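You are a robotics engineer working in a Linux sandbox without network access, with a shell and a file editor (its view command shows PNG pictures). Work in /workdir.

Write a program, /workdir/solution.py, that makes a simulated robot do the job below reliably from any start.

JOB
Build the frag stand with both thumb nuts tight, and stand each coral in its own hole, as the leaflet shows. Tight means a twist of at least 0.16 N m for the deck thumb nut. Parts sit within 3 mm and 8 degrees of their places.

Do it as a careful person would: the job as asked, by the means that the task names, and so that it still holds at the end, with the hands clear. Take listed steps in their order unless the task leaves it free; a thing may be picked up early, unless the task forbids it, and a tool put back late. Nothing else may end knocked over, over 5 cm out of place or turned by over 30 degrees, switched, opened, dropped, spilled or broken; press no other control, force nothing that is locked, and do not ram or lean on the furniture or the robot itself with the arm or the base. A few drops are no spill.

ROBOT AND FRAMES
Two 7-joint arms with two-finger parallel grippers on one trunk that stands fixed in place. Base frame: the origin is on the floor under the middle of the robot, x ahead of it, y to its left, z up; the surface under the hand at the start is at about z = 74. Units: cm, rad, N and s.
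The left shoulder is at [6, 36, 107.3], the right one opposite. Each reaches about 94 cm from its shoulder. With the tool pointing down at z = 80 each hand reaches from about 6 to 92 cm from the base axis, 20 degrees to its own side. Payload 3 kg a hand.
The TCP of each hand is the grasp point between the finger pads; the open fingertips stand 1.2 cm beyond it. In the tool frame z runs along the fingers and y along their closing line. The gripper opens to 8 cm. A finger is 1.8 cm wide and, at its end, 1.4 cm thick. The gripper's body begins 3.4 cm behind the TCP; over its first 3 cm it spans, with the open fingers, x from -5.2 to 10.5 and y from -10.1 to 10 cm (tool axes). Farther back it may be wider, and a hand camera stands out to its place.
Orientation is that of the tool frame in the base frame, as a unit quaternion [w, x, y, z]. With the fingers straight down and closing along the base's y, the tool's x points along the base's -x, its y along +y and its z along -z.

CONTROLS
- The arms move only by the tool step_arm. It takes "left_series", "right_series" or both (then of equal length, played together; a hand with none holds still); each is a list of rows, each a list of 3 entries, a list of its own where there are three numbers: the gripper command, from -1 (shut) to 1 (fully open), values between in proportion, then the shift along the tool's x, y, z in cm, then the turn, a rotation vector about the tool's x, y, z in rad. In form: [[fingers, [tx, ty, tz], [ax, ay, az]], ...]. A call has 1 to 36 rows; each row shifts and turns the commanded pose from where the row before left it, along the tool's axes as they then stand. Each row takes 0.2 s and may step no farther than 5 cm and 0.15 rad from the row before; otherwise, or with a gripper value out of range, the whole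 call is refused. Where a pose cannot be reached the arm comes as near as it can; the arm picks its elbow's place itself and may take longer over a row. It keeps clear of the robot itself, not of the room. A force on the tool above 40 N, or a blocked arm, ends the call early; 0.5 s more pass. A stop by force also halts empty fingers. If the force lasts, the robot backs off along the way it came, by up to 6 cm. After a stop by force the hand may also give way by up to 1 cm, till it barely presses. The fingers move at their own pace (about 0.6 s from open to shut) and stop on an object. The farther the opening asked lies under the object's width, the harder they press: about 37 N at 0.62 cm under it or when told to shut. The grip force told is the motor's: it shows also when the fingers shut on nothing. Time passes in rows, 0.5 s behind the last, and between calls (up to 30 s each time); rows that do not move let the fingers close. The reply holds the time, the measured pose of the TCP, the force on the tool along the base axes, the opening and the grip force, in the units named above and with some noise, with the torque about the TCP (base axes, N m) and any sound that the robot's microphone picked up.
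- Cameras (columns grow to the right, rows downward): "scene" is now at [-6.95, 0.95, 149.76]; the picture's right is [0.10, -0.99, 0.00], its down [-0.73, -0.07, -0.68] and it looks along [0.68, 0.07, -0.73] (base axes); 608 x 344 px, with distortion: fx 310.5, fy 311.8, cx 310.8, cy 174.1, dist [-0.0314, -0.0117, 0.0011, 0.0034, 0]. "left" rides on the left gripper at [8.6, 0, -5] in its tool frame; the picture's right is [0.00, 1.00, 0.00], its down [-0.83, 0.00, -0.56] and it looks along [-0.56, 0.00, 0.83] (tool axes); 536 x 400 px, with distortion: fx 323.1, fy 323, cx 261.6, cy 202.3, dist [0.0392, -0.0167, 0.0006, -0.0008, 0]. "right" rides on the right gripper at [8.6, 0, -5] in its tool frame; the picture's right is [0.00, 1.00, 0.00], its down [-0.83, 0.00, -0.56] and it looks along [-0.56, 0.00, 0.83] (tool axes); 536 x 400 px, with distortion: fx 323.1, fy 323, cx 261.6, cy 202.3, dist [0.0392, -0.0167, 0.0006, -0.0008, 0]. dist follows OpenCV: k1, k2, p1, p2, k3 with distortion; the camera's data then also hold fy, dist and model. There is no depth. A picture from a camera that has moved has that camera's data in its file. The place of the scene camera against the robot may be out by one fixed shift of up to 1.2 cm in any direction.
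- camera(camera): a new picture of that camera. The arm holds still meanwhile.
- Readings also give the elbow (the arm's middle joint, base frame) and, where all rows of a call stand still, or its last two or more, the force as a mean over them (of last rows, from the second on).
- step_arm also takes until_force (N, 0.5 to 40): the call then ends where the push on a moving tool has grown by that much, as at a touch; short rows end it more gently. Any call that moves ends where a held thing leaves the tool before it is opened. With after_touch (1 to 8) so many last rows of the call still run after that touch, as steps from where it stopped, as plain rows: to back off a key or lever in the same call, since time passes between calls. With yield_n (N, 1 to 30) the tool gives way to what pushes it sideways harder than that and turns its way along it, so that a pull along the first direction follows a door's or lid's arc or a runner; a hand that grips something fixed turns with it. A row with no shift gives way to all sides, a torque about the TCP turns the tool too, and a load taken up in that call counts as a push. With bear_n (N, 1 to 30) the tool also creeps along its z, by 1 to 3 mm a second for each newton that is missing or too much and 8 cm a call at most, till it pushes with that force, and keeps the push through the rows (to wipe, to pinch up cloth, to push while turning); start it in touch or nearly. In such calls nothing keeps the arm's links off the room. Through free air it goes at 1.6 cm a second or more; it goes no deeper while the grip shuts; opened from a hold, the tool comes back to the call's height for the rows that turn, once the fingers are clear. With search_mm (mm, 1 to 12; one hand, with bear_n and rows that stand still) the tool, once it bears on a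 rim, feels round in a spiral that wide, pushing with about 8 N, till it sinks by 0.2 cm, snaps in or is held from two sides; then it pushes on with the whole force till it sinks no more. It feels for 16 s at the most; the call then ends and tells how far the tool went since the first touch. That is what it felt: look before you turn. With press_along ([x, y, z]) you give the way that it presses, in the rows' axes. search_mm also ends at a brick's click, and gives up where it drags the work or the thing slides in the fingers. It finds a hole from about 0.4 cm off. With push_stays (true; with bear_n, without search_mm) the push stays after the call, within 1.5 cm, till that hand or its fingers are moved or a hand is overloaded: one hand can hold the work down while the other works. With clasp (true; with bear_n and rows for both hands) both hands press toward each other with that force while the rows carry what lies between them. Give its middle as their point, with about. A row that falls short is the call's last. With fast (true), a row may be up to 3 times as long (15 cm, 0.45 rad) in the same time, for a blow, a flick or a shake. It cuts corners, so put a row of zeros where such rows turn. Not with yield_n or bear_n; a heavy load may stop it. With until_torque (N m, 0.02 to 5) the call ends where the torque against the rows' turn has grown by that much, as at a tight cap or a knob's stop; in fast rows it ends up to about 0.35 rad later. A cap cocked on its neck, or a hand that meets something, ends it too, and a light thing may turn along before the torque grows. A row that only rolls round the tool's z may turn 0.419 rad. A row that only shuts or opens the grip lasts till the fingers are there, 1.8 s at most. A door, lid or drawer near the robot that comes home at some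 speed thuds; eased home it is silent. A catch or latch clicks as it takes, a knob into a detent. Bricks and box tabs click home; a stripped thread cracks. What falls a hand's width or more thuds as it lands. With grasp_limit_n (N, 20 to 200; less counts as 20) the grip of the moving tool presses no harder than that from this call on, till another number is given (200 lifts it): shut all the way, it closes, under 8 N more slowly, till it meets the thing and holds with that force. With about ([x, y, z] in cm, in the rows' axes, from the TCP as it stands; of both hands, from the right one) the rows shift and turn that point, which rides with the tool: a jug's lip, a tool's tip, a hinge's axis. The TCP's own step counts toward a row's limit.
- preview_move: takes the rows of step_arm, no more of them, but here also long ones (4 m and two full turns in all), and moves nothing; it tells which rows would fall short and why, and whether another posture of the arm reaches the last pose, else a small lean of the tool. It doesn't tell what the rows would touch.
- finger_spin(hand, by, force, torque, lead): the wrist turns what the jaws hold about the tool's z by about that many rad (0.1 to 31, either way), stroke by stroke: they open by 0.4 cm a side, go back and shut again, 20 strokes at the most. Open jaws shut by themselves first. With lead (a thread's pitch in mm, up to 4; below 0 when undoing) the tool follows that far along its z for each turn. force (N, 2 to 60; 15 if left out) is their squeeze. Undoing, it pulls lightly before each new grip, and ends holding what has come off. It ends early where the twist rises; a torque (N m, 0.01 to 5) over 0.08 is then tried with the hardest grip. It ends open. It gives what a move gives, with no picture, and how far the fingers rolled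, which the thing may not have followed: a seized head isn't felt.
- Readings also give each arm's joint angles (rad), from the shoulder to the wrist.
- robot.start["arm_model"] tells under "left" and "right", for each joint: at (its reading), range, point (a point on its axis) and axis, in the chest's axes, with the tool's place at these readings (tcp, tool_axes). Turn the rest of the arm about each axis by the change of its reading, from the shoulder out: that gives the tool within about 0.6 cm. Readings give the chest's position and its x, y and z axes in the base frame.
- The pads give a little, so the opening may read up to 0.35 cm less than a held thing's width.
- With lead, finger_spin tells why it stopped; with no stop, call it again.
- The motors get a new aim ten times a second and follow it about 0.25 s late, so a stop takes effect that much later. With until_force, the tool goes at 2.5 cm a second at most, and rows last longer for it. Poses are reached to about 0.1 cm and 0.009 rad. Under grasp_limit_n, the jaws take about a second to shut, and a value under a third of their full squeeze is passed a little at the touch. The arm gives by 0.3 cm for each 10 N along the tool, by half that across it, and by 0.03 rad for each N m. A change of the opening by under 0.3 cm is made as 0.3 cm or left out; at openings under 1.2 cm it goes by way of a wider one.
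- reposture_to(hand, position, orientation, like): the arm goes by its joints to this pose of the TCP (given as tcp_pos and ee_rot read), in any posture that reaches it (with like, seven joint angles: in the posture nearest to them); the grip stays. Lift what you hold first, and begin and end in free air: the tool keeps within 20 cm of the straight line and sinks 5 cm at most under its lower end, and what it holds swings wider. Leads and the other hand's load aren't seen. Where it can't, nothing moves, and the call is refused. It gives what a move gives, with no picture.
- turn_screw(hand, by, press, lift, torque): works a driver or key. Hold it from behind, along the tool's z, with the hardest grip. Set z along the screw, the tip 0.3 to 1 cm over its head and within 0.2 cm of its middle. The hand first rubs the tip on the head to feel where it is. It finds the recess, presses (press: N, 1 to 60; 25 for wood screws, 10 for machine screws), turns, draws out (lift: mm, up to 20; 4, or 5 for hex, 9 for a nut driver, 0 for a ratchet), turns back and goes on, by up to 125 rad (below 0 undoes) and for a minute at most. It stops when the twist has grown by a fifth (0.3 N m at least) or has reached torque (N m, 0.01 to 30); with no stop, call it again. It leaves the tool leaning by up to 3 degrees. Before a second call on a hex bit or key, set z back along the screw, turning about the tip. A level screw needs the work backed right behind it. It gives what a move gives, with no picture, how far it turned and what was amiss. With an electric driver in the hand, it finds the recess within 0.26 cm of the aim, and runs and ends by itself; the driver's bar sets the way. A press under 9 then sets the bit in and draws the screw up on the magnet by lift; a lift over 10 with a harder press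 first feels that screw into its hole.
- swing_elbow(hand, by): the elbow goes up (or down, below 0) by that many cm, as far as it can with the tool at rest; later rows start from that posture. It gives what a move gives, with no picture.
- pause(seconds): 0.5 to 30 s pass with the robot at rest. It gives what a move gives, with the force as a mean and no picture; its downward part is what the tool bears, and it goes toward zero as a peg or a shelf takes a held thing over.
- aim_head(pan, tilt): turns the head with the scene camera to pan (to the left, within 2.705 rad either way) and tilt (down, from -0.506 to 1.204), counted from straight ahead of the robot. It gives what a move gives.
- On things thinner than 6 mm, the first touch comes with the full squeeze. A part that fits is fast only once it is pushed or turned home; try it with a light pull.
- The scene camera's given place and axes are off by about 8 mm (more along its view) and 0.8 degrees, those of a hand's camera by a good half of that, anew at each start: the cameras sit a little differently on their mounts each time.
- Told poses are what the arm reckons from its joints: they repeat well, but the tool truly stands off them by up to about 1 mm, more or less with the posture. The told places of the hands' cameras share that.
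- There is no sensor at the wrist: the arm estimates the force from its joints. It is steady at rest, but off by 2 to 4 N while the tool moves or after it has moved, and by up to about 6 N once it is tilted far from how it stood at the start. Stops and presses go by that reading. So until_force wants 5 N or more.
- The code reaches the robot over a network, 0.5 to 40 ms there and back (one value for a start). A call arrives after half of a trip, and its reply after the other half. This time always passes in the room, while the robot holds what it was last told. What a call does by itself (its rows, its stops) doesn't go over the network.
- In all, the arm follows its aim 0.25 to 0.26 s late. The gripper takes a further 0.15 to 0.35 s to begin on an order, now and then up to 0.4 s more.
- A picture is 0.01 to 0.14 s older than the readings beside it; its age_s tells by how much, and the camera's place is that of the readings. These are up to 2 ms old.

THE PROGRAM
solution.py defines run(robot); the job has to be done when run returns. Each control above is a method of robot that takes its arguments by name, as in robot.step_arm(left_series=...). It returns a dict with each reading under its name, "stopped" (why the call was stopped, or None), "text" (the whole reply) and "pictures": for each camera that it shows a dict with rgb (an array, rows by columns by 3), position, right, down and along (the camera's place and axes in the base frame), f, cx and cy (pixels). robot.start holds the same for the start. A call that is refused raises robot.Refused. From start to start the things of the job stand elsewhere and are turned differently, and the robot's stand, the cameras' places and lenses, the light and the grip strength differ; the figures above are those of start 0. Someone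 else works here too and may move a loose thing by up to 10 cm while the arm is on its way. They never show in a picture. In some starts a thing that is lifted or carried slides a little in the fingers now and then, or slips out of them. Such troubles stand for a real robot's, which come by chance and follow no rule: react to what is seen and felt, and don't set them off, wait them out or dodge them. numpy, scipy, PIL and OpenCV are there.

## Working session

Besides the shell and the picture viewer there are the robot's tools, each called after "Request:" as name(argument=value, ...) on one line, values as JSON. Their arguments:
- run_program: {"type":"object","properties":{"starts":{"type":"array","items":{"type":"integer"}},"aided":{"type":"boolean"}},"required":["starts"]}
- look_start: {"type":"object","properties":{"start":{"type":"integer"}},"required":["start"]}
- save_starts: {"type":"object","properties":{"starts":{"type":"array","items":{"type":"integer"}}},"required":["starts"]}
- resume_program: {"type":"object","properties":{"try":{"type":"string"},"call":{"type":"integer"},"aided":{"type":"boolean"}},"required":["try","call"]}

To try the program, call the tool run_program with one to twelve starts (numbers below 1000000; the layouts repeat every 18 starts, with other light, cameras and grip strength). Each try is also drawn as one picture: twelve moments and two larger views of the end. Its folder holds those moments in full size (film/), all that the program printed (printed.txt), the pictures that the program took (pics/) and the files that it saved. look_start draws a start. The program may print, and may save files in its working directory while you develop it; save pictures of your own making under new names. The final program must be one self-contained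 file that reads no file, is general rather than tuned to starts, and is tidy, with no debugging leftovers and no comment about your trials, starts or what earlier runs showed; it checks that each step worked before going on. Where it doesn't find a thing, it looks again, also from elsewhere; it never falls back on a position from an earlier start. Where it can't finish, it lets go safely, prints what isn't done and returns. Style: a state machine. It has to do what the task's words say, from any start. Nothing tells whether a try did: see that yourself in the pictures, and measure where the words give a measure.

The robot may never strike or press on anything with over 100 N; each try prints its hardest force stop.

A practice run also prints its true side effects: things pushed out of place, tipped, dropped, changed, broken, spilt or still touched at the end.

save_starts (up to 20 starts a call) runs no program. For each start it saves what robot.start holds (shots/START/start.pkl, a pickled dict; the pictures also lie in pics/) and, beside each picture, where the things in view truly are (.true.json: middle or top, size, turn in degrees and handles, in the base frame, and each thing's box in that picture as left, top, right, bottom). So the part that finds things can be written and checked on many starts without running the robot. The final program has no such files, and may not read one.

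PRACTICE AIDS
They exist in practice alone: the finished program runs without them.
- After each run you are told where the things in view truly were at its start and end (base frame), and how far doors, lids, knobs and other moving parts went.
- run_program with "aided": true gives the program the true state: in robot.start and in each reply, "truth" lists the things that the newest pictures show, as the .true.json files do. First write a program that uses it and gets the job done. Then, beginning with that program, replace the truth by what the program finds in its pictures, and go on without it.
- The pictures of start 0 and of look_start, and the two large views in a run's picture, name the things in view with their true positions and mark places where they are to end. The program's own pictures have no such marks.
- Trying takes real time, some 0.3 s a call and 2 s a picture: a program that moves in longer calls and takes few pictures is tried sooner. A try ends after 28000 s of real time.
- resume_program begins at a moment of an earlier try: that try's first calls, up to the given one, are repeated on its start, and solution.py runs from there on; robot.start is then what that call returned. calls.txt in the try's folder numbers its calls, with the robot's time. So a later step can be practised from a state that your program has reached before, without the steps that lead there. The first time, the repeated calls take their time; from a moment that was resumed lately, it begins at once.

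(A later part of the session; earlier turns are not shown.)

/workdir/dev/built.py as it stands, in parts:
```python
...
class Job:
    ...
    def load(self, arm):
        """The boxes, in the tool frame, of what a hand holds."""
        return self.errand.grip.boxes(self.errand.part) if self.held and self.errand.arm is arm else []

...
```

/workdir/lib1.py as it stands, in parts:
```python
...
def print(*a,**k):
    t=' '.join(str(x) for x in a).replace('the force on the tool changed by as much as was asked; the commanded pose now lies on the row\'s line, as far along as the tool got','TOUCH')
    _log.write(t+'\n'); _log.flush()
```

```bash
cd /workdir && cat runs/025_start72/printed.txt runs/025_start87/printed.txt | grep -v ' ok \[' | cut -c1-330 | head -60; cat runs/026_start84/printed.txt | tail -45 | cut -c1-250
```

```text
l [ 50.31 -21.87  91.45] roll -0.38 lean [ 0. -0.] the left arm fell short [ 2.86 -1.31 -1.56  1.83 -1.25  1.74 -2.19] el 116/125  short: row 6, 7, 8, 9, 10, 11, 12, 13, 14, 15, 16, 17, 18, 19, 20, 21, 23 (row 6: joint 1 at its end (1 is at the shoulder); short by 0.8 cm and 0.105 rad; another posture of the arm reaches the last
   swing [ 2.86 -1.23 -1.61  1.83 -1.19  1.67 -2.21] [36.99, 36.49, 117.49] None [45.79 -5.53 93.23]
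   still the left arm fell short [ 2.86 -1.25 -1.6   1.83 -1.2   1.68 -2.19]
l [66.75 -4.86 91.8 ] roll -1.54 lean [-0.25  0.16] the left arm fell short [ 2.86 -1.46 -1.62  1.31 -1.2   1.43 -0.87] el 110/125  short: row 24, 25 (row 24: joint 1 at its end (1 is at the shoulder); short by 0.6 cm and 0.14 rad; another posture of the arm reaches the last pose)
   swing [ 2.86 -1.46 -1.62  1.31 -1.2   1.43 -0.87] [38.5, 36.89, 110.4] None [67.07 -3.95 91.71]
9 q7 -2.037 w 2.33 tz 0.2 [0.05, 0.02] [-1.3 -0.8  1.1] ([67.3, 23.9, 82.6], 69.0, [63.6, 10.5], -92.0)
10 q7 -2.086 w 2.31 tz 0.15 [-0.05, 0.11] [ 0.1 -0.9  0.9] ([67.3, 23.9, 82.6], 68.0, [63.6, 10.5], -92.0)
11 q7 -2.124 w 2.31 tz 0.21 [0.1, 0.02] [-0.9 -1.   1.6] ([67.4, 23.9, 82.6], 66.0, [63.6, 10.5], -92.0)
12 q7 -2.168 w 2.31 tz 0.26 [0.22, 0.18] [0.7 1.2 1.5] ([67.4, 23.9, 82.6], 64.0, [63.6, 10.5], -92.0)
13 q7 -2.211 w 2.31 tz 0.33 [0.23, 0.1] [-1.9 -0.3  2.3] ([67.3, 23.9, 82.6], 61.0, [63.6, 10.5], -92.0)
14 q7 -2.253 w 2.31 tz 0.38 [0.15, 0.09] [0.7 4.2 1.5] ([67.3, 23.8, 82.6], 59.0, [63.6, 10.5], -92.0)
15 q7 -2.313 w 2.31 tz 0.23 [0.28, 0.12] [1.7 1.7 2.2] ([67.3, 23.9, 82.6], 56.0, [63.5, 10.5], -92.0)
16 q7 -2.356 w 2.31 tz 0.31 [0.36, 0.31] [1.5 0.9 1.5] ([67.3, 23.9, 82.6], 54.0, [63.5, 10.5], -92.0)
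17 q7 -2.396 w 2.31 tz 0.44 [0.42, 0.27] [0.7 0.6 2.1] ([67.4, 23.9, 82.6], 51.0, [63.6, 10.5], -92.0)
18 q7 -2.435 w 2.31 tz 0.57 [0.47, 0.24] [ 0.3 -1.6  1.3] ([67.4, 23.9, 82.6], 49.0, [63.6, 10.5], -92.0)
19 q7 -2.48 w 2.31 tz 0.45 [0.07, 0.34] [-2.  -1.4  1.7] ([67.3, 23.9, 82.6], 46.0, [63.5, 10.5], -92.0)
20 q7 -2.522 w 2.31 tz 0.45 [0.15, 0.34] [0.  0.3 0.3] ([67.3, 23.9, 82.6], 44.0, [63.5, 10.5], -92.0)
21 q7 -2.559 w 2.31 tz 0.4 [0.47, 0.17] [0.9 0.2 0.6] ([67.3, 23.9, 82.6], 42.0, [63.5, 10.5], -92.0)
22 q7 -2.606 w 2.31 tz 0.38 [0.42, 0.25] [ 1.1 -0.1  0. ] ([67.3, 23.8, 82.6], 39.0, [63.5, 10.5], -92.0)
23 q7 -2.651 w 2.31 tz 0.73 [0.2, 0.37] [0.4 0.9 1.5] ([67.3, 23.9, 82.6], 37.0, [63.5, 10.5], -92.0)
24 q7 -2.69 w 2.31 tz 0.39 [0.41, 0.33] [1.7 1.  0.6] ([67.3, 23.9, 82.6], 34.0, [63.4, 10.5], -93.0)
25 q7 -2.735 w 2.31 tz 0.52 [0.29, 0.12] [ 2.3 -0.8  0. ] ([67.4, 23.9, 82.6], 32.0, [63.3, 10.6], -93.0)
26 q7 -2.793 w 2.33 tz 0.69 [0.47, 0.44] [1.7 0.6 1.5] ([67.4, 23.9, 82.6], 29.0, [63.0, 10.6], -94.0)
27 q7 -2.834 w 2.33 tz 0.68 [0.52, 0.25] [0.4 1.5 0.5] ([67.4, 23.9, 82.6], 27.0, [62.6, 10.8], -96.0)
28 q7 -2.88 w 2.33 tz 0.26 [0.23, 0.01] [2.2 1.3 0.9] ([67.4, 23.9, 82.6], 24.0, [62.1, 11.0], -98.0)
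29 q7 -2.925 w 2.33 tz 0.12 [0.4, 0.22] [0.9 1.4 0.8] ([67.4, 23.9, 82.6], 21.0, [61.6, 11.2], -101.0)
30 q7 -2.962 w 2.33 tz 0.46 [0.5, 0.31] [1.9 0.  0.6] ([67.4, 23.9, 82.6], 19.0, [61.3, 11.3], -102.0)
31 q7 -3.005 w 2.33 tz 0.69 [0.14, 0.2] [1.5 0.8 2.3] ([67.3, 23.8, 82.6], 17.0, [60.9, 11.5], -104.0)
32 q7 -3.051 w 2.35 tz 0.48 [0.1, 0.33] [ 0.2 -0.2  2.4] ([67.4, 23.8, 82.6], 15.0, [60.7, 11.6], -105.0)
33 q7 -3.091 w 2.38 tz 0.59 [0.28, -0.03] [-0.6  0.3  4. ] ([67.4, 23.8, 82.6], 15.0, [60.7, 11.6], -105.0)
open [0.01, 0.02] ([67.4, 23.8, 82.6], 15.0, [60.7, 11.6], -105.0)
free [0.07, 0.06]
grip 2.33 [0.18, 0.22]
brisk 0 -0.1379999999999999 0.32 [0.14, 0.45, 0.26]  ([67.4, 23.8, 82.6], 14.0, [60.7, 11.6], -105.0)
open [0.09, 0.09] ([67.3, 23.8, 82.6], 13.0, [60.7, 11.6], -105.0)
free [0.03, 0.04]
grip 2.38 [0.17, 0.05]
brisk 1 -0.0040000000000000036 -0.17 [0.02, 0.05, 0.11] stopped in row 2 (left hand): the torque grew by the amount asked; the commanded pose is now the mea ([67.3, 23.9, 82.6], 14.0, [60.7, 11.6], -105.0)
open [0.02, 0.02] ([67.3, 23.9, 82.6], 14.0, [60.7, 11.6], -105.0)
free [0.13, 0.13]
grip 2.35 [0.23, 0.31]
brisk 2 -0.01200000000000001 0.01 [0.13, 0.29, 0.18] stopped in row 2 (left hand): the torque grew by the amount asked; the commanded pose is now the mea ([67.3, 23.9, 82.6], 13.0, [60.6, 11.7], -105.0)
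open [0.1, 0.11] ([67.3, 23.9, 82.6], 13.0, [60.6, 11.7], -105.0)
free [0.03, 0.02]
grip 2.31 [0.02, 0.02]
brisk 3 -0.03700000000000003 0.17 [-0.01, -0.02, 0.12] stopped in row 2 (left hand): the torque grew by the amount asked; the commanded pose is now the mea ([67.3, 23.7, 82.6], 11.0, [60.4, 11.7], -106.0)
open [-0.02, -0.02] ([67.3, 23.7, 82.6], 11.0, [60.3, 11.7], -106.0)
free [0.15, 0.14]
grip 2.31 [0.3, -0.08]
brisk 4 -0.55 0.25 [0.09, -0.03, -0.09]  ([67.4, 23.7, 82.6], 0.0, [58.3, 13.2], -117.0)
```

```bash
cd /workdir && sed -n '/== start_nut/,/== let_go/p' runs/024_start85/log.txt | cut -c1-260 | head -120; python3 - <<'E'
import pickle
s=pickle.load(open('/workdir/shots/0/start.pkl','rb'))
print(s.keys()); print(s['arm_model']['left']); print(s['arm_model']['right']['range'])
E
```

```text
 156.4 c111 == start_nut blue nut
 158.2 c112    . step r n8 p[60.78, -16.29, 84.12] f[-0.1, 1.2, 0.1] tz0.06 w2.3 q7 -1.042 el132 {'until_force': 5.0} stopped in row 6 (right hand): TOUCH 
 158.2 c112    height 0.02 -> tighten
 158.2 c112 == tighten blue nut
 158.9 c113    . step r n1 p[60.78, -16.29, 84.12] f[-0.1, 1.1, 0.4] tz0.06 w2.3 q7 -1.042 el132   
 160.8 c114    . step r n7 p[60.81, -16.28, 84.07] f[-1.1, -0.1, 0.7] tz-0.12 w2.3 q7 1.531 el131 {'until_torque': 0.25}  
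 160.8 c115    nut ([77.6, 19.2, 74.8], 91.0, 0) base ([63.3, -2.7, 78.3], 93.0) None 
 162.4 c116    . step r n1 p[60.81, -16.28, 84.07] f[0.1, -0.2, 0.3] tz-0.04 w3.2 q7 1.539 el131   
 165.3 c117    . step r n12 p[60.78, -16.3, 84.0] f[-0.4, -0.9, -0.5] tz-0.07 w3.2 q7 -2.887 el132   
 166.5 c118    . step r n1 p[60.76, -16.33, 84.0] f[-0.3, -0.5, -0.2] tz-0.03 w2.34 q7 -2.887 el132   
 169.4 c119    . step r n12 p[60.72, -16.37, 83.96] f[0.2, -1.7, 0.9] tz-0.04 w2.34 q7 1.365 el131 {'until_torque': 0.25}  
 169.4 c120    nut ([77.6, 19.2, 74.8], 91.0, 0) base ([63.3, -2.7, 78.3], 93.0) None 
 170.5 c121    . step r n1 p[60.74, -16.27, 83.95] f[0.8, -0.2, 1.2] tz-0.02 w3.24 q7 1.36 el131   
 173.6 c122    . step r n12 p[60.74, -16.29, 83.93] f[0.9, -0.1, 0.4] tz-0.09 w3.24 q7 -2.897 el132   
 174.7 c123    . step r n1 p[60.76, -16.29, 83.95] f[1.4, -0.1, 0.1] tz-0.08 w2.41 q7 -2.897 el132   
 178.8 c124    . step r n12 p[60.77, -16.25, 83.87] f[0.9, 0.2, 0.1] tz-0.04 w2.41 q7 1.353 el131 {'until_torque': 0.25}  
 178.8 c125    nut ([77.6, 19.2, 74.8], 91.0, 0) base ([63.3, -2.6, 78.3], 93.0) None 
 180.0 c126    . step r n1 p[60.77, -16.25, 83.87] f[0.6, 0.4, 0.1] tz-0.04 w3.2 q7 1.353 el131   
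 182.9 c127    . step r n12 p[60.76, -16.23, 83.85] f[1.0, 0.1, -0.2] tz-0.16 w3.2 q7 -2.901 el132   
 183.8 c128    . step r n1 p[60.76, -16.24, 83.84] f[0.1, 0.6, 1.1] tz-0.13 w2.3 q7 -2.896 el132   
 187.9 c129    . step r n12 p[60.77, -16.26, 83.76] f[1.8, -0.6, 3.3] tz-0.17 w2.3 q7 1.358 el131 {'until_torque': 0.25}  
 187.9 c130    nut ([77.6, 19.2, 74.8], 91.0, 0) base ([63.3, -2.6, 78.3], 93.0) None 
 189.1 c131    . step r n1 p[60.79, -16.23, 83.66] f[0.2, -0.7, 1.5] tz-0.1 w3.2 q7 1.349 el131   
 192.1 c132    . step r n12 p[60.79, -16.31, 83.69] f[0.1, 0.1, 0.2] tz0.08 w3.2 q7 -2.88 el131   
 193.0 c133    . step r n1 p[60.78, -16.29, 83.7] f[0.0, 0.8, 0.5] tz0.09 w2.41 q7 -2.88 el131   
 195.9 c134    . step r n12 p[60.79, -16.33, 83.61] f[1.2, -2.2, 0.0] tz-0.02 w2.41 q7 1.325 el131 {'until_torque': 0.25}  
 195.9 c135    nut ([77.6, 19.2, 74.8], 91.0, 0) base ([63.3, -2.6, 78.3], 93.0) None 
 197.1 c136    . step r n1 p[60.79, -16.33, 83.62] f[1.5, -0.4, -0.1] tz0.0 w3.2 q7 1.321 el131   
 200.0 c137    . step r n12 p[60.84, -16.29, 83.56] f[0.8, -0.2, 0.3] tz-0.05 w3.2 q7 -2.878 el131   
 201.1 c138    . step r n1 p[60.81, -16.3, 83.57] f[0.3, -0.1, 0.1] tz-0.04 w2.34 q7 -2.878 el131   
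 204.4 c139    . step r n12 p[60.81, -16.31, 83.52] f[-0.8, -0.2, 1.4] tz-0.01 w2.34 q7 1.34 el131 {'until_torque': 0.25}  
 204.4 c140    nut ([77.6, 19.2, 74.8], 91.0, 0) base ([63.3, -2.7, 78.3], 93.0) None 
 205.6 c141    . step r n1 p[60.8, -16.31, 83.52] f[0.6, 0.5, -0.1] tz0.01 w3.24 q7 1.339 el131   
 208.5 c142    . step r n12 p[60.78, -16.21, 83.42] f[0.8, -0.8, 0.1] tz-0.07 w3.24 q7 -2.88 el131   
 209.6 c143    . step r n1 p[60.8, -16.31, 83.5] f[0.7, -0.4, 1.1] tz-0.12 w2.41 q7 -2.878 el131   
 213.7 c144    . step r n12 p[60.79, -16.29, 83.43] f[-1.3, 0.0, 1.9] tz-0.04 w2.41 q7 1.333 el131 {'until_torque': 0.25}  
 213.7 c145    nut ([77.6, 19.2, 74.8], 91.0, 0) base ([63.3, -2.6, 78.3], 93.0) None 
 214.9 c146    . step r n1 p[60.78, -16.29, 83.31] f[0.8, -1.2, -0.7] tz-0.07 w3.2 q7 1.332 el131   
 217.8 c147    . step r n12 p[60.77, -16.28, 83.36] f[0.4, 0.4, -0.6] tz-0.05 w3.2 q7 -2.883 el131   
 218.9 c148    . step r n1 p[60.77, -16.32, 83.34] f[-0.2, -0.7, 0.4] tz-0.05 w2.34 q7 -2.876 el131   
 222.2 c149    . step r n12 p[60.78, -16.35, 83.28] f[-2.2, -2.6, 3.5] tz-0.12 w2.34 q7 1.335 el131 {'until_torque': 0.25}  
 222.2 c150    nut ([77.6, 19.2, 74.8], 91.0, 0) base ([63.3, -2.7, 78.3], 93.0) None 
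 224.3 c151    . step r n1 p[60.78, -16.35, 83.28] f[-0.8, 0.2, 1.1] tz-0.12 w3.24 q7 1.337 el131   
 227.2 c152    . step r n12 p[60.78, -16.27, 83.23] f[0.0, 1.1, 0.0] tz-0.09 w3.24 q7 -2.868 el131   
 228.3 c153    . step r n1 p[60.78, -16.28, 83.22] f[1.0, 0.6, 0.9] tz0.0 w2.41 q7 -2.859 el131   
 229.4 c154    . step r n3 p[60.77, -16.32, 83.2] f[0.5, -1.3, 1.1] tz-0.11 w2.41 q7 -1.948 el132 {'until_torque': 0.25}  
 229.4 c155    nut ([77.6, 19.2, 74.8], 91.0, 0) base ([63.3, -2.6, 78.3], 93.0) None 
 230.6 c156    . step r n1 p[60.77, -16.32, 83.2] f[0.4, 0.0, 0.4] tz-0.09 w3.2 q7 -1.948 el132   
 231.9 c157    . step r n4 p[60.84, -16.35, 83.2] f[1.3, 0.6, -0.1] tz-0.01 w3.2 q7 -3.227 el131   
 232.6 c158    . step r n1 p[60.82, -16.31, 83.47] f[-0.5, 1.0, 1.5] tz-0.04 w3.2 q7 -3.224 el131   
 265.0 c159    . fing r n0 p[60.88, -16.38, 83.45] f[0.1, 0.0, 1.0] tz-0.13 w3.74 q7 -0.18 el132 {'by': 6.0, 'lead': 1.0, 'torque': 0.25}  ['fingers rolled: 6.004', 'strokes: 4']
 265.0 c160    nut ([77.6, 19.2, 74.8], 91.0, 0) base ([63.3, -2.7, 78.3], 93.0) 6.004 
 277.6 c161    . fing r n0 p[60.87, -16.37, 83.45] f[0.5, 0.3, 1.0] tz0.02 w3.74 q7 -0.133 el132 {'by': 6.0, 'lead': 1.0, 'torque': 0.25} the twist at the wrist rose to the torque asked for ['fingers rolled: 0.017', 'strokes: 2']
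 277.6 c162    nut ([77.6, 19.2, 74.8], 91.0, 0) base ([63.3, -2.7, 78.3], 93.0) 0.017 the twist at the wrist rose to the torqu
 277.6 c162 == let_go blue nut
 298.2 c181 == start_nut blue nut
 300.2 c182    . step l n8 p[59.22, 10.49, 84.14] f[-0.2, -1.2, 1.2] tz-0.01 w2.3 q7 -0.368 el132 {'until_force': 5.0} stopped in row 7 (left hand): TOUCH 
 300.2 c182    height 0.06 -> tighten
 300.2 c182 == tighten blue nut
 300.9 c183    . step l n1 p[59.22, 10.49, 84.14] f[0.0, -1.4, 1.2] tz-0.02 w2.3 q7 -0.37 el132   
 303.2 c184    . step l n8 p[59.22, 10.47, 84.1] f[1.6, 0.0, 1.3] tz0.05 w2.3 q7 -3.07 el131 {'until_torque': 0.25}  
 303.2 c185    nut ([59.2, 10.5, 83.2], -106.0, 0) base ([63.3, -2.8, 78.3], 93.0) None 
 304.6 c186    . step l n1 p[59.22, 10.48, 84.09] f[1.5, 0.1, 0.9] tz0.03 w3.2 q7 -3.077 el131   
 307.5 c187    . step l n12 p[59.19, 10.43, 84.07] f[1.9, -0.2, -0.9] tz-0.09 w3.2 q7 1.295 el131   
 308.6 c188    . step l n1 p[59.19, 10.56, 84.06] f[0.8, -0.1, -1.2] tz-0.11 w2.38 q7 1.283 el131   
 312.7 c189    . step l n12 p[59.2, 10.52, 83.98] f[-0.1, 0.0, 1.1] tz-0.08 w2.34 q7 -2.908 el131 {'until_torque': 0.25}  
 312.7 c190    nut ([59.3, 10.5, 83.1], -18.0, 0) base ([63.3, -2.8, 78.3], 93.0) None 
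 313.9 c191    . step l n1 p[59.19, 10.52, 83.95] f[1.0, 0.5, -1.7] tz-0.1 w3.24 q7 -2.906 el131   
 316.8 c192    . step l n12 p[59.18, 10.54, 83.88] f[2.3, 1.6, 0.1] tz-0.1 w3.24 q7 1.3 el131   
 317.9 c193    . step l n1 p[59.18, 10.54, 83.89] f[1.4, 1.0, 0.1] tz-0.11 w2.41 q7 1.292 el131   
 320.9 c194    . step l n12 p[59.17, 10.52, 83.84] f[0.6, -0.1, 0.1] tz-0.06 w2.38 q7 -2.902 el131 {'until_torque': 0.25}  
 320.9 c195    nut ([59.2, 10.5, 83.0], 74.0, 0) base ([63.3, -2.8, 78.3], 93.0) None 
 322.0 c196    . step l n1 p[59.17, 10.52, 83.85] f[0.2, -0.3, 0.0] tz-0.07 w3.2 q7 -2.896 el131   
 325.0 c197    . step l n12 p[59.24, 10.51, 83.76] f[0.6, -0.5, -1.3] tz-0.05 w3.2 q7 1.297 el131   
 326.1 c198    . step l n1 p[59.19, 10.49, 83.78] f[0.6, -1.0, -1.0] tz-0.04 w2.38 q7 1.292 el131   
 329.0 c199    . step l n12 p[59.23, 10.49, 83.75] f[-0.7, -0.1, 3.5] tz-0.06 w2.34 q7 -2.896 el131 {'until_torque': 0.25}  
 329.0 c200    nut ([59.2, 10.5, 83.0], 163.0, 0) base ([63.3, -2.8, 78.3], 93.0) None 
 330.9 c201    . step l n1 p[59.23, 10.49, 83.75] f[-0.1, -1.2, 0.5] tz-0.08 w3.17 q7 -2.899 el131   
 333.8 c202    . step l n12 p[59.23, 10.56, 83.71] f[0.8, 0.9, 0.3] tz-0.17 w3.17 q7 1.321 el131   
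 334.9 c203    . step l n1 p[59.2, 10.52, 83.68] f[1.0, 1.2, 0.2] tz-0.1 w2.41 q7 1.314 el131   
 338.6 c204    . step l n12 p[59.2, 10.49, 83.59] f[0.6, 0.6, 0.7] tz-0.03 w2.41 q7 -2.894 el131 {'until_torque': 0.25}  
 338.6 c205    nut ([59.2, 10.5, 82.9], -106.0, 0) base ([63.3, -2.8, 78.3], 93.0) None 
 339.7 c206    . step l n1 p[59.19, 10.49, 83.59] f[0.6, 0.3, 0.7] tz-0.04 w3.2 q7 -2.896 el131   
 342.6 c207    . step l n12 p[59.28, 10.51, 83.53] f[1.1, 0.6, 0.4] tz-0.05 w3.2 q7 1.295 el130   
 343.8 c208    . step l n1 p[59.21, 10.53, 83.58] f[0.9, 0.2, 0.2] tz-0.1 w2.38 q7 1.288 el130   
 346.8 c209    . step l n12 p[59.16, 10.49, 83.47] f[-2.4, 2.7, 0.4] tz-0.08 w2.38 q7 -2.894 el131 {'until_torque': 0.25}  
 346.8 c210    nut ([59.2, 10.5, 82.8], -18.0, 0) base ([63.3, -2.8, 78.3], 94.0) None 
 348.1 c211    . step l n1 p[59.22, 10.49, 83.4] f[0.4, -0.3, -0.7] tz-0.07 w3.17 q7 -2.889 el131   
 351.0 c212    . step l n12 p[59.19, 10.52, 83.45] f[-0.1, 0.0, -0.2] tz-0.07 w3.17 q7 1.295 el131   
 352.1 c213    . step l n1 p[59.16, 10.51, 83.45] f[-0.9, -0.7, 0.2] tz-0.03 w2.41 q7 1.286 el131   
 355.1 c214    . step l n12 p[59.15, 10.5, 83.37] f[-2.8, 2.5, 2.1] tz-0.08 w2.38 q7 -2.892 el131 {'until_torque': 0.25}  
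 355.1 c215    nut ([59.2, 10.5, 82.7], 75.0, 0) base ([63.3, -2.8, 78.3], 94.0) None 
 356.2 c216    . step l n1 p[59.25, 10.48, 83.29] f[2.0, 0.4, -0.4] tz-0.06 w3.2 q7 -2.885 el131   
 359.1 c217    . step l n12 p[59.23, 10.54, 83.28] f[1.9, 0.9, 1.2] tz-0.01 w3.2 q7 1.292 el130   
 360.2 c218    . step l n1 p[59.19, 10.44, 83.28] f[0.3, -2.6, 1.0] tz-0.01 w2.38 q7 1.283 el130   
 363.1 c219    . step l n12 p[59.19, 10.47, 83.24] f[0.7, 0.3, 0.4] tz-0.08 w2.38 q7 -2.887 el131 {'until_torque': 0.25}  
 363.1 c220    nut ([59.2, 10.5, 82.7], 165.0, 0) base ([63.3, -2.8, 78.3], 94.0) None 
 364.6 c221    . step l n1 p[59.23, 10.54, 83.22] f[0.4, -0.1, 0.1] tz-0.05 w3.17 q7 -2.887 el131   
 367.5 c222    . step l n12 p[59.2, 10.47, 83.19] f[1.8, 0.5, -0.1] tz-0.15 w3.17 q7 1.281 el130   
 368.6 c223    . step l n1 p[59.18, 10.59, 83.19] f[1.5, 1.9, 0.3] tz-0.11 w2.38 q7 1.276 el130   
 369.7 c224    . step l n3 p[59.22, 10.48, 83.17] f[2.9, -0.4, 0.9] tz-0.14 w2.38 q7 0.257 el131 {'until_torque': 0.25}  
 369.7 c225    nut ([59.2, 10.5, 82.6], 99.0, 0) base ([63.3, -2.8, 78.3], 94.0) None 
 371.2 c226    . step l n1 p[59.21, 10.48, 83.17] f[1.6, -0.2, 0.9] tz-0.12 w3.2 q7 0.26 el131   
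 372.5 c227    . step l n4 p[59.26, 10.53, 83.24] f[1.6, 0.7, 0.0] tz-0.25 w3.2 q7 1.641 el130   
 373.2 c228    . step l n1 p[59.23, 10.51, 83.43] f[0.7, 0.1, -0.1] tz-0.25 w3.2 q7 1.635 el130   
 389.7 c229    . fing l n0 p[59.13, 10.47, 83.45] f[0.8, 0.7, -0.2] tz-0.11 w3.85 q7 0.517 el131 {'by': 6.0, 'lead': 1.0, 'torque': 0.25} the twist at the wrist rose to the torque asked for ['fingers rolled: 1.117', 'strokes: 3']
 389.7 c230    nut ([59.2, 10.5, 82.6], 51.0, 0) base ([63.3, -2.8, 78.3], 93.0) 1.117 the twist at the wrist rose to the torqu
 414.4 c231    . fing l n0 p[59.2, 10.53, 83.45] f[0.2, -0.1, 0.1] tz-0.07 w3.74 q7 -1.922 el131 {'by': 6.0, 'lead': 1.0, 'torque': 0.25}  ['fingers rolled: 6.004', 'strokes: 3']
 414.4 c232    nut ([59.2, 10.5, 82.6], 50.0, 0) base ([63.3, -2.8, 78.3], 94.0) 6.004 
 455.4 c233    . fing l n0 p[59.09, 10.51, 83.56] f[2.3, 0.2, -0.2] tz-0.06 w3.85 q7 -1.613 el131 {'by': 6.0, 'lead': 1.0, 'torque': 0.25}  ['fingers rolled: 6.004', 'strokes: 4']
 455.4 c234    nut ([59.1, 10.5, 82.6], 49.0, 0) base ([63.3, -2.8, 78.3], 94.0) 6.004 
 495.0 c235    . fing l n0 p[59.0, 10.41, 83.6] f[0.4, 0.8, -0.3] tz-0.11 w3.74 q7 -1.62 el131 {'by': 6.0, 'lead': 1.0, 'torque': 0.25} the twist at the wrist rose to the torque asked for ['fingers rolled: 3.805', 'strokes: 5']
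 495.0 c236    nut ([59.1, 10.5, 82.6], 48.0, 0) base ([63.3, -2.8, 78.3], 94.0) 3.805 the twist at the wrist rose to the torqu
 533.6 c237    . fing l n0 p[59.11, 10.54, 83.73] f[0.5, -0.3, 0.4] tz-0.05 w3.67 q7 -2.747 el129 {'by': 6.0, 'lead': 1.0, 'torque': 0.25} the twist at the wrist rose to the torque asked for ['fingers rolled: 5.027', 'strokes: 5']
 533.6 c238    nut ([59.1, 10.5, 82.6], 47.0, 0) base ([63.3, -2.7, 78.3], 93.0) 5.027 the twist at the wrist rose to the torqu
 558.3 c239    . fing l n0 p[58.98, 10.54, 83.8] f[1.7, -0.9, 1.6] tz-0.14 w3.71 q7 -0.476 el131 {'by': 6.0, 'lead': 1.0, 'torque': 0.25} the twist at the wrist rose to the torque asked for ['fingers rolled: 0.768', 'strokes: 3']
 558.3 c240    nut ([59.0, 10.5, 82.6], 45.0, 0) base ([63.2, -2.8, 78.3], 94.0) 0.768 the twist at the wrist rose to the torqu
 570.9 c241    . fing l n0 p[58.97, 10.6, 83.81] f[1.0, -1.0, 1.3] tz-0.1 w3.74 q7 -0.511 el131 {'by': 6.0, 'lead': 1.0, 'torque': 0.25} the twist at the wrist rose to the torque asked for ['fingers rolled: 0.035', 'strokes: 2']
 570.9 c242    nut ([59.0, 10.5, 82.6], 45.0, 0) base ([63.2, -2.8, 78.3], 94.0) 0.035 the twist at the wrist rose to the torqu
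 570.9 c242 == let_go blue nut
dict_keys(['stopped', 'text', 'time_s', 'left_tcp_pos', 'left_ee_rot', 'left_force', 'left_ft_torque', 'left_width', 'left_finger_force', 'left_joint angles', 'left_elbow', 'right_tcp_pos', 'right_ee_rot', 'right_force', 'right_ft_torque', 'right_width', 'right_finger_force', 'right_joint angles', 'right_elbow', 'chest position', 'chest axes', 'head pan, tilt', 'pictures', 'arm_model'])
{'at': [-0.17872, -0.33999, 0.0452, 2.57174, 0.0199, 0.90984, -0.14696], 'range': [[-2.86234, 2.86234], [-1.72788, 1.72788], [-2.86234, 2.86234], [0.10472, 3.03687], [-2.86234, 2.86234], [-0.57596, 3.12414], [-3.64774, 2.07694]], 'point': [[6.0, 36.0, 0.0], [6.0, 36.0, 0.0], [-4.37, 34.13, 29.79], [3.34, 35.14, 32.54], [38.35, 40.2, 15.47], [38.35, 40.2, 15.47], [47.05, 41.49, 4.77]], 'axis': [[0.0, 0.0, -1.0], [-0.1777, 0.9841, 0.0], [0.3282, 0.0593, -0.9427], [-0.1357, 0.9906, 0.0151], [-0.7807, -0.1162, 0.614], [-0.1478, 0.989, -0.0006], [0.0001, 0.0006, 1.0]], 'slides': [False, False, False, False, False, False, False], 'tcp': [47.05, 41.48, -5.23], 'tool_axes': [[-1.0, -0.0013, 0.0001], [-0.0013, 1.0, -0.0006], [-0.0001, -0.0006, -1.0]]}
[[-2.86234, 2.86234], [-1.72788, 1.72788], [-2.86234, 2.86234], [0.10472, 3.03687], [-2.86234, 2.86234], [-0.57596, 3.12414], [-3.64774, 2.07694]]
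```

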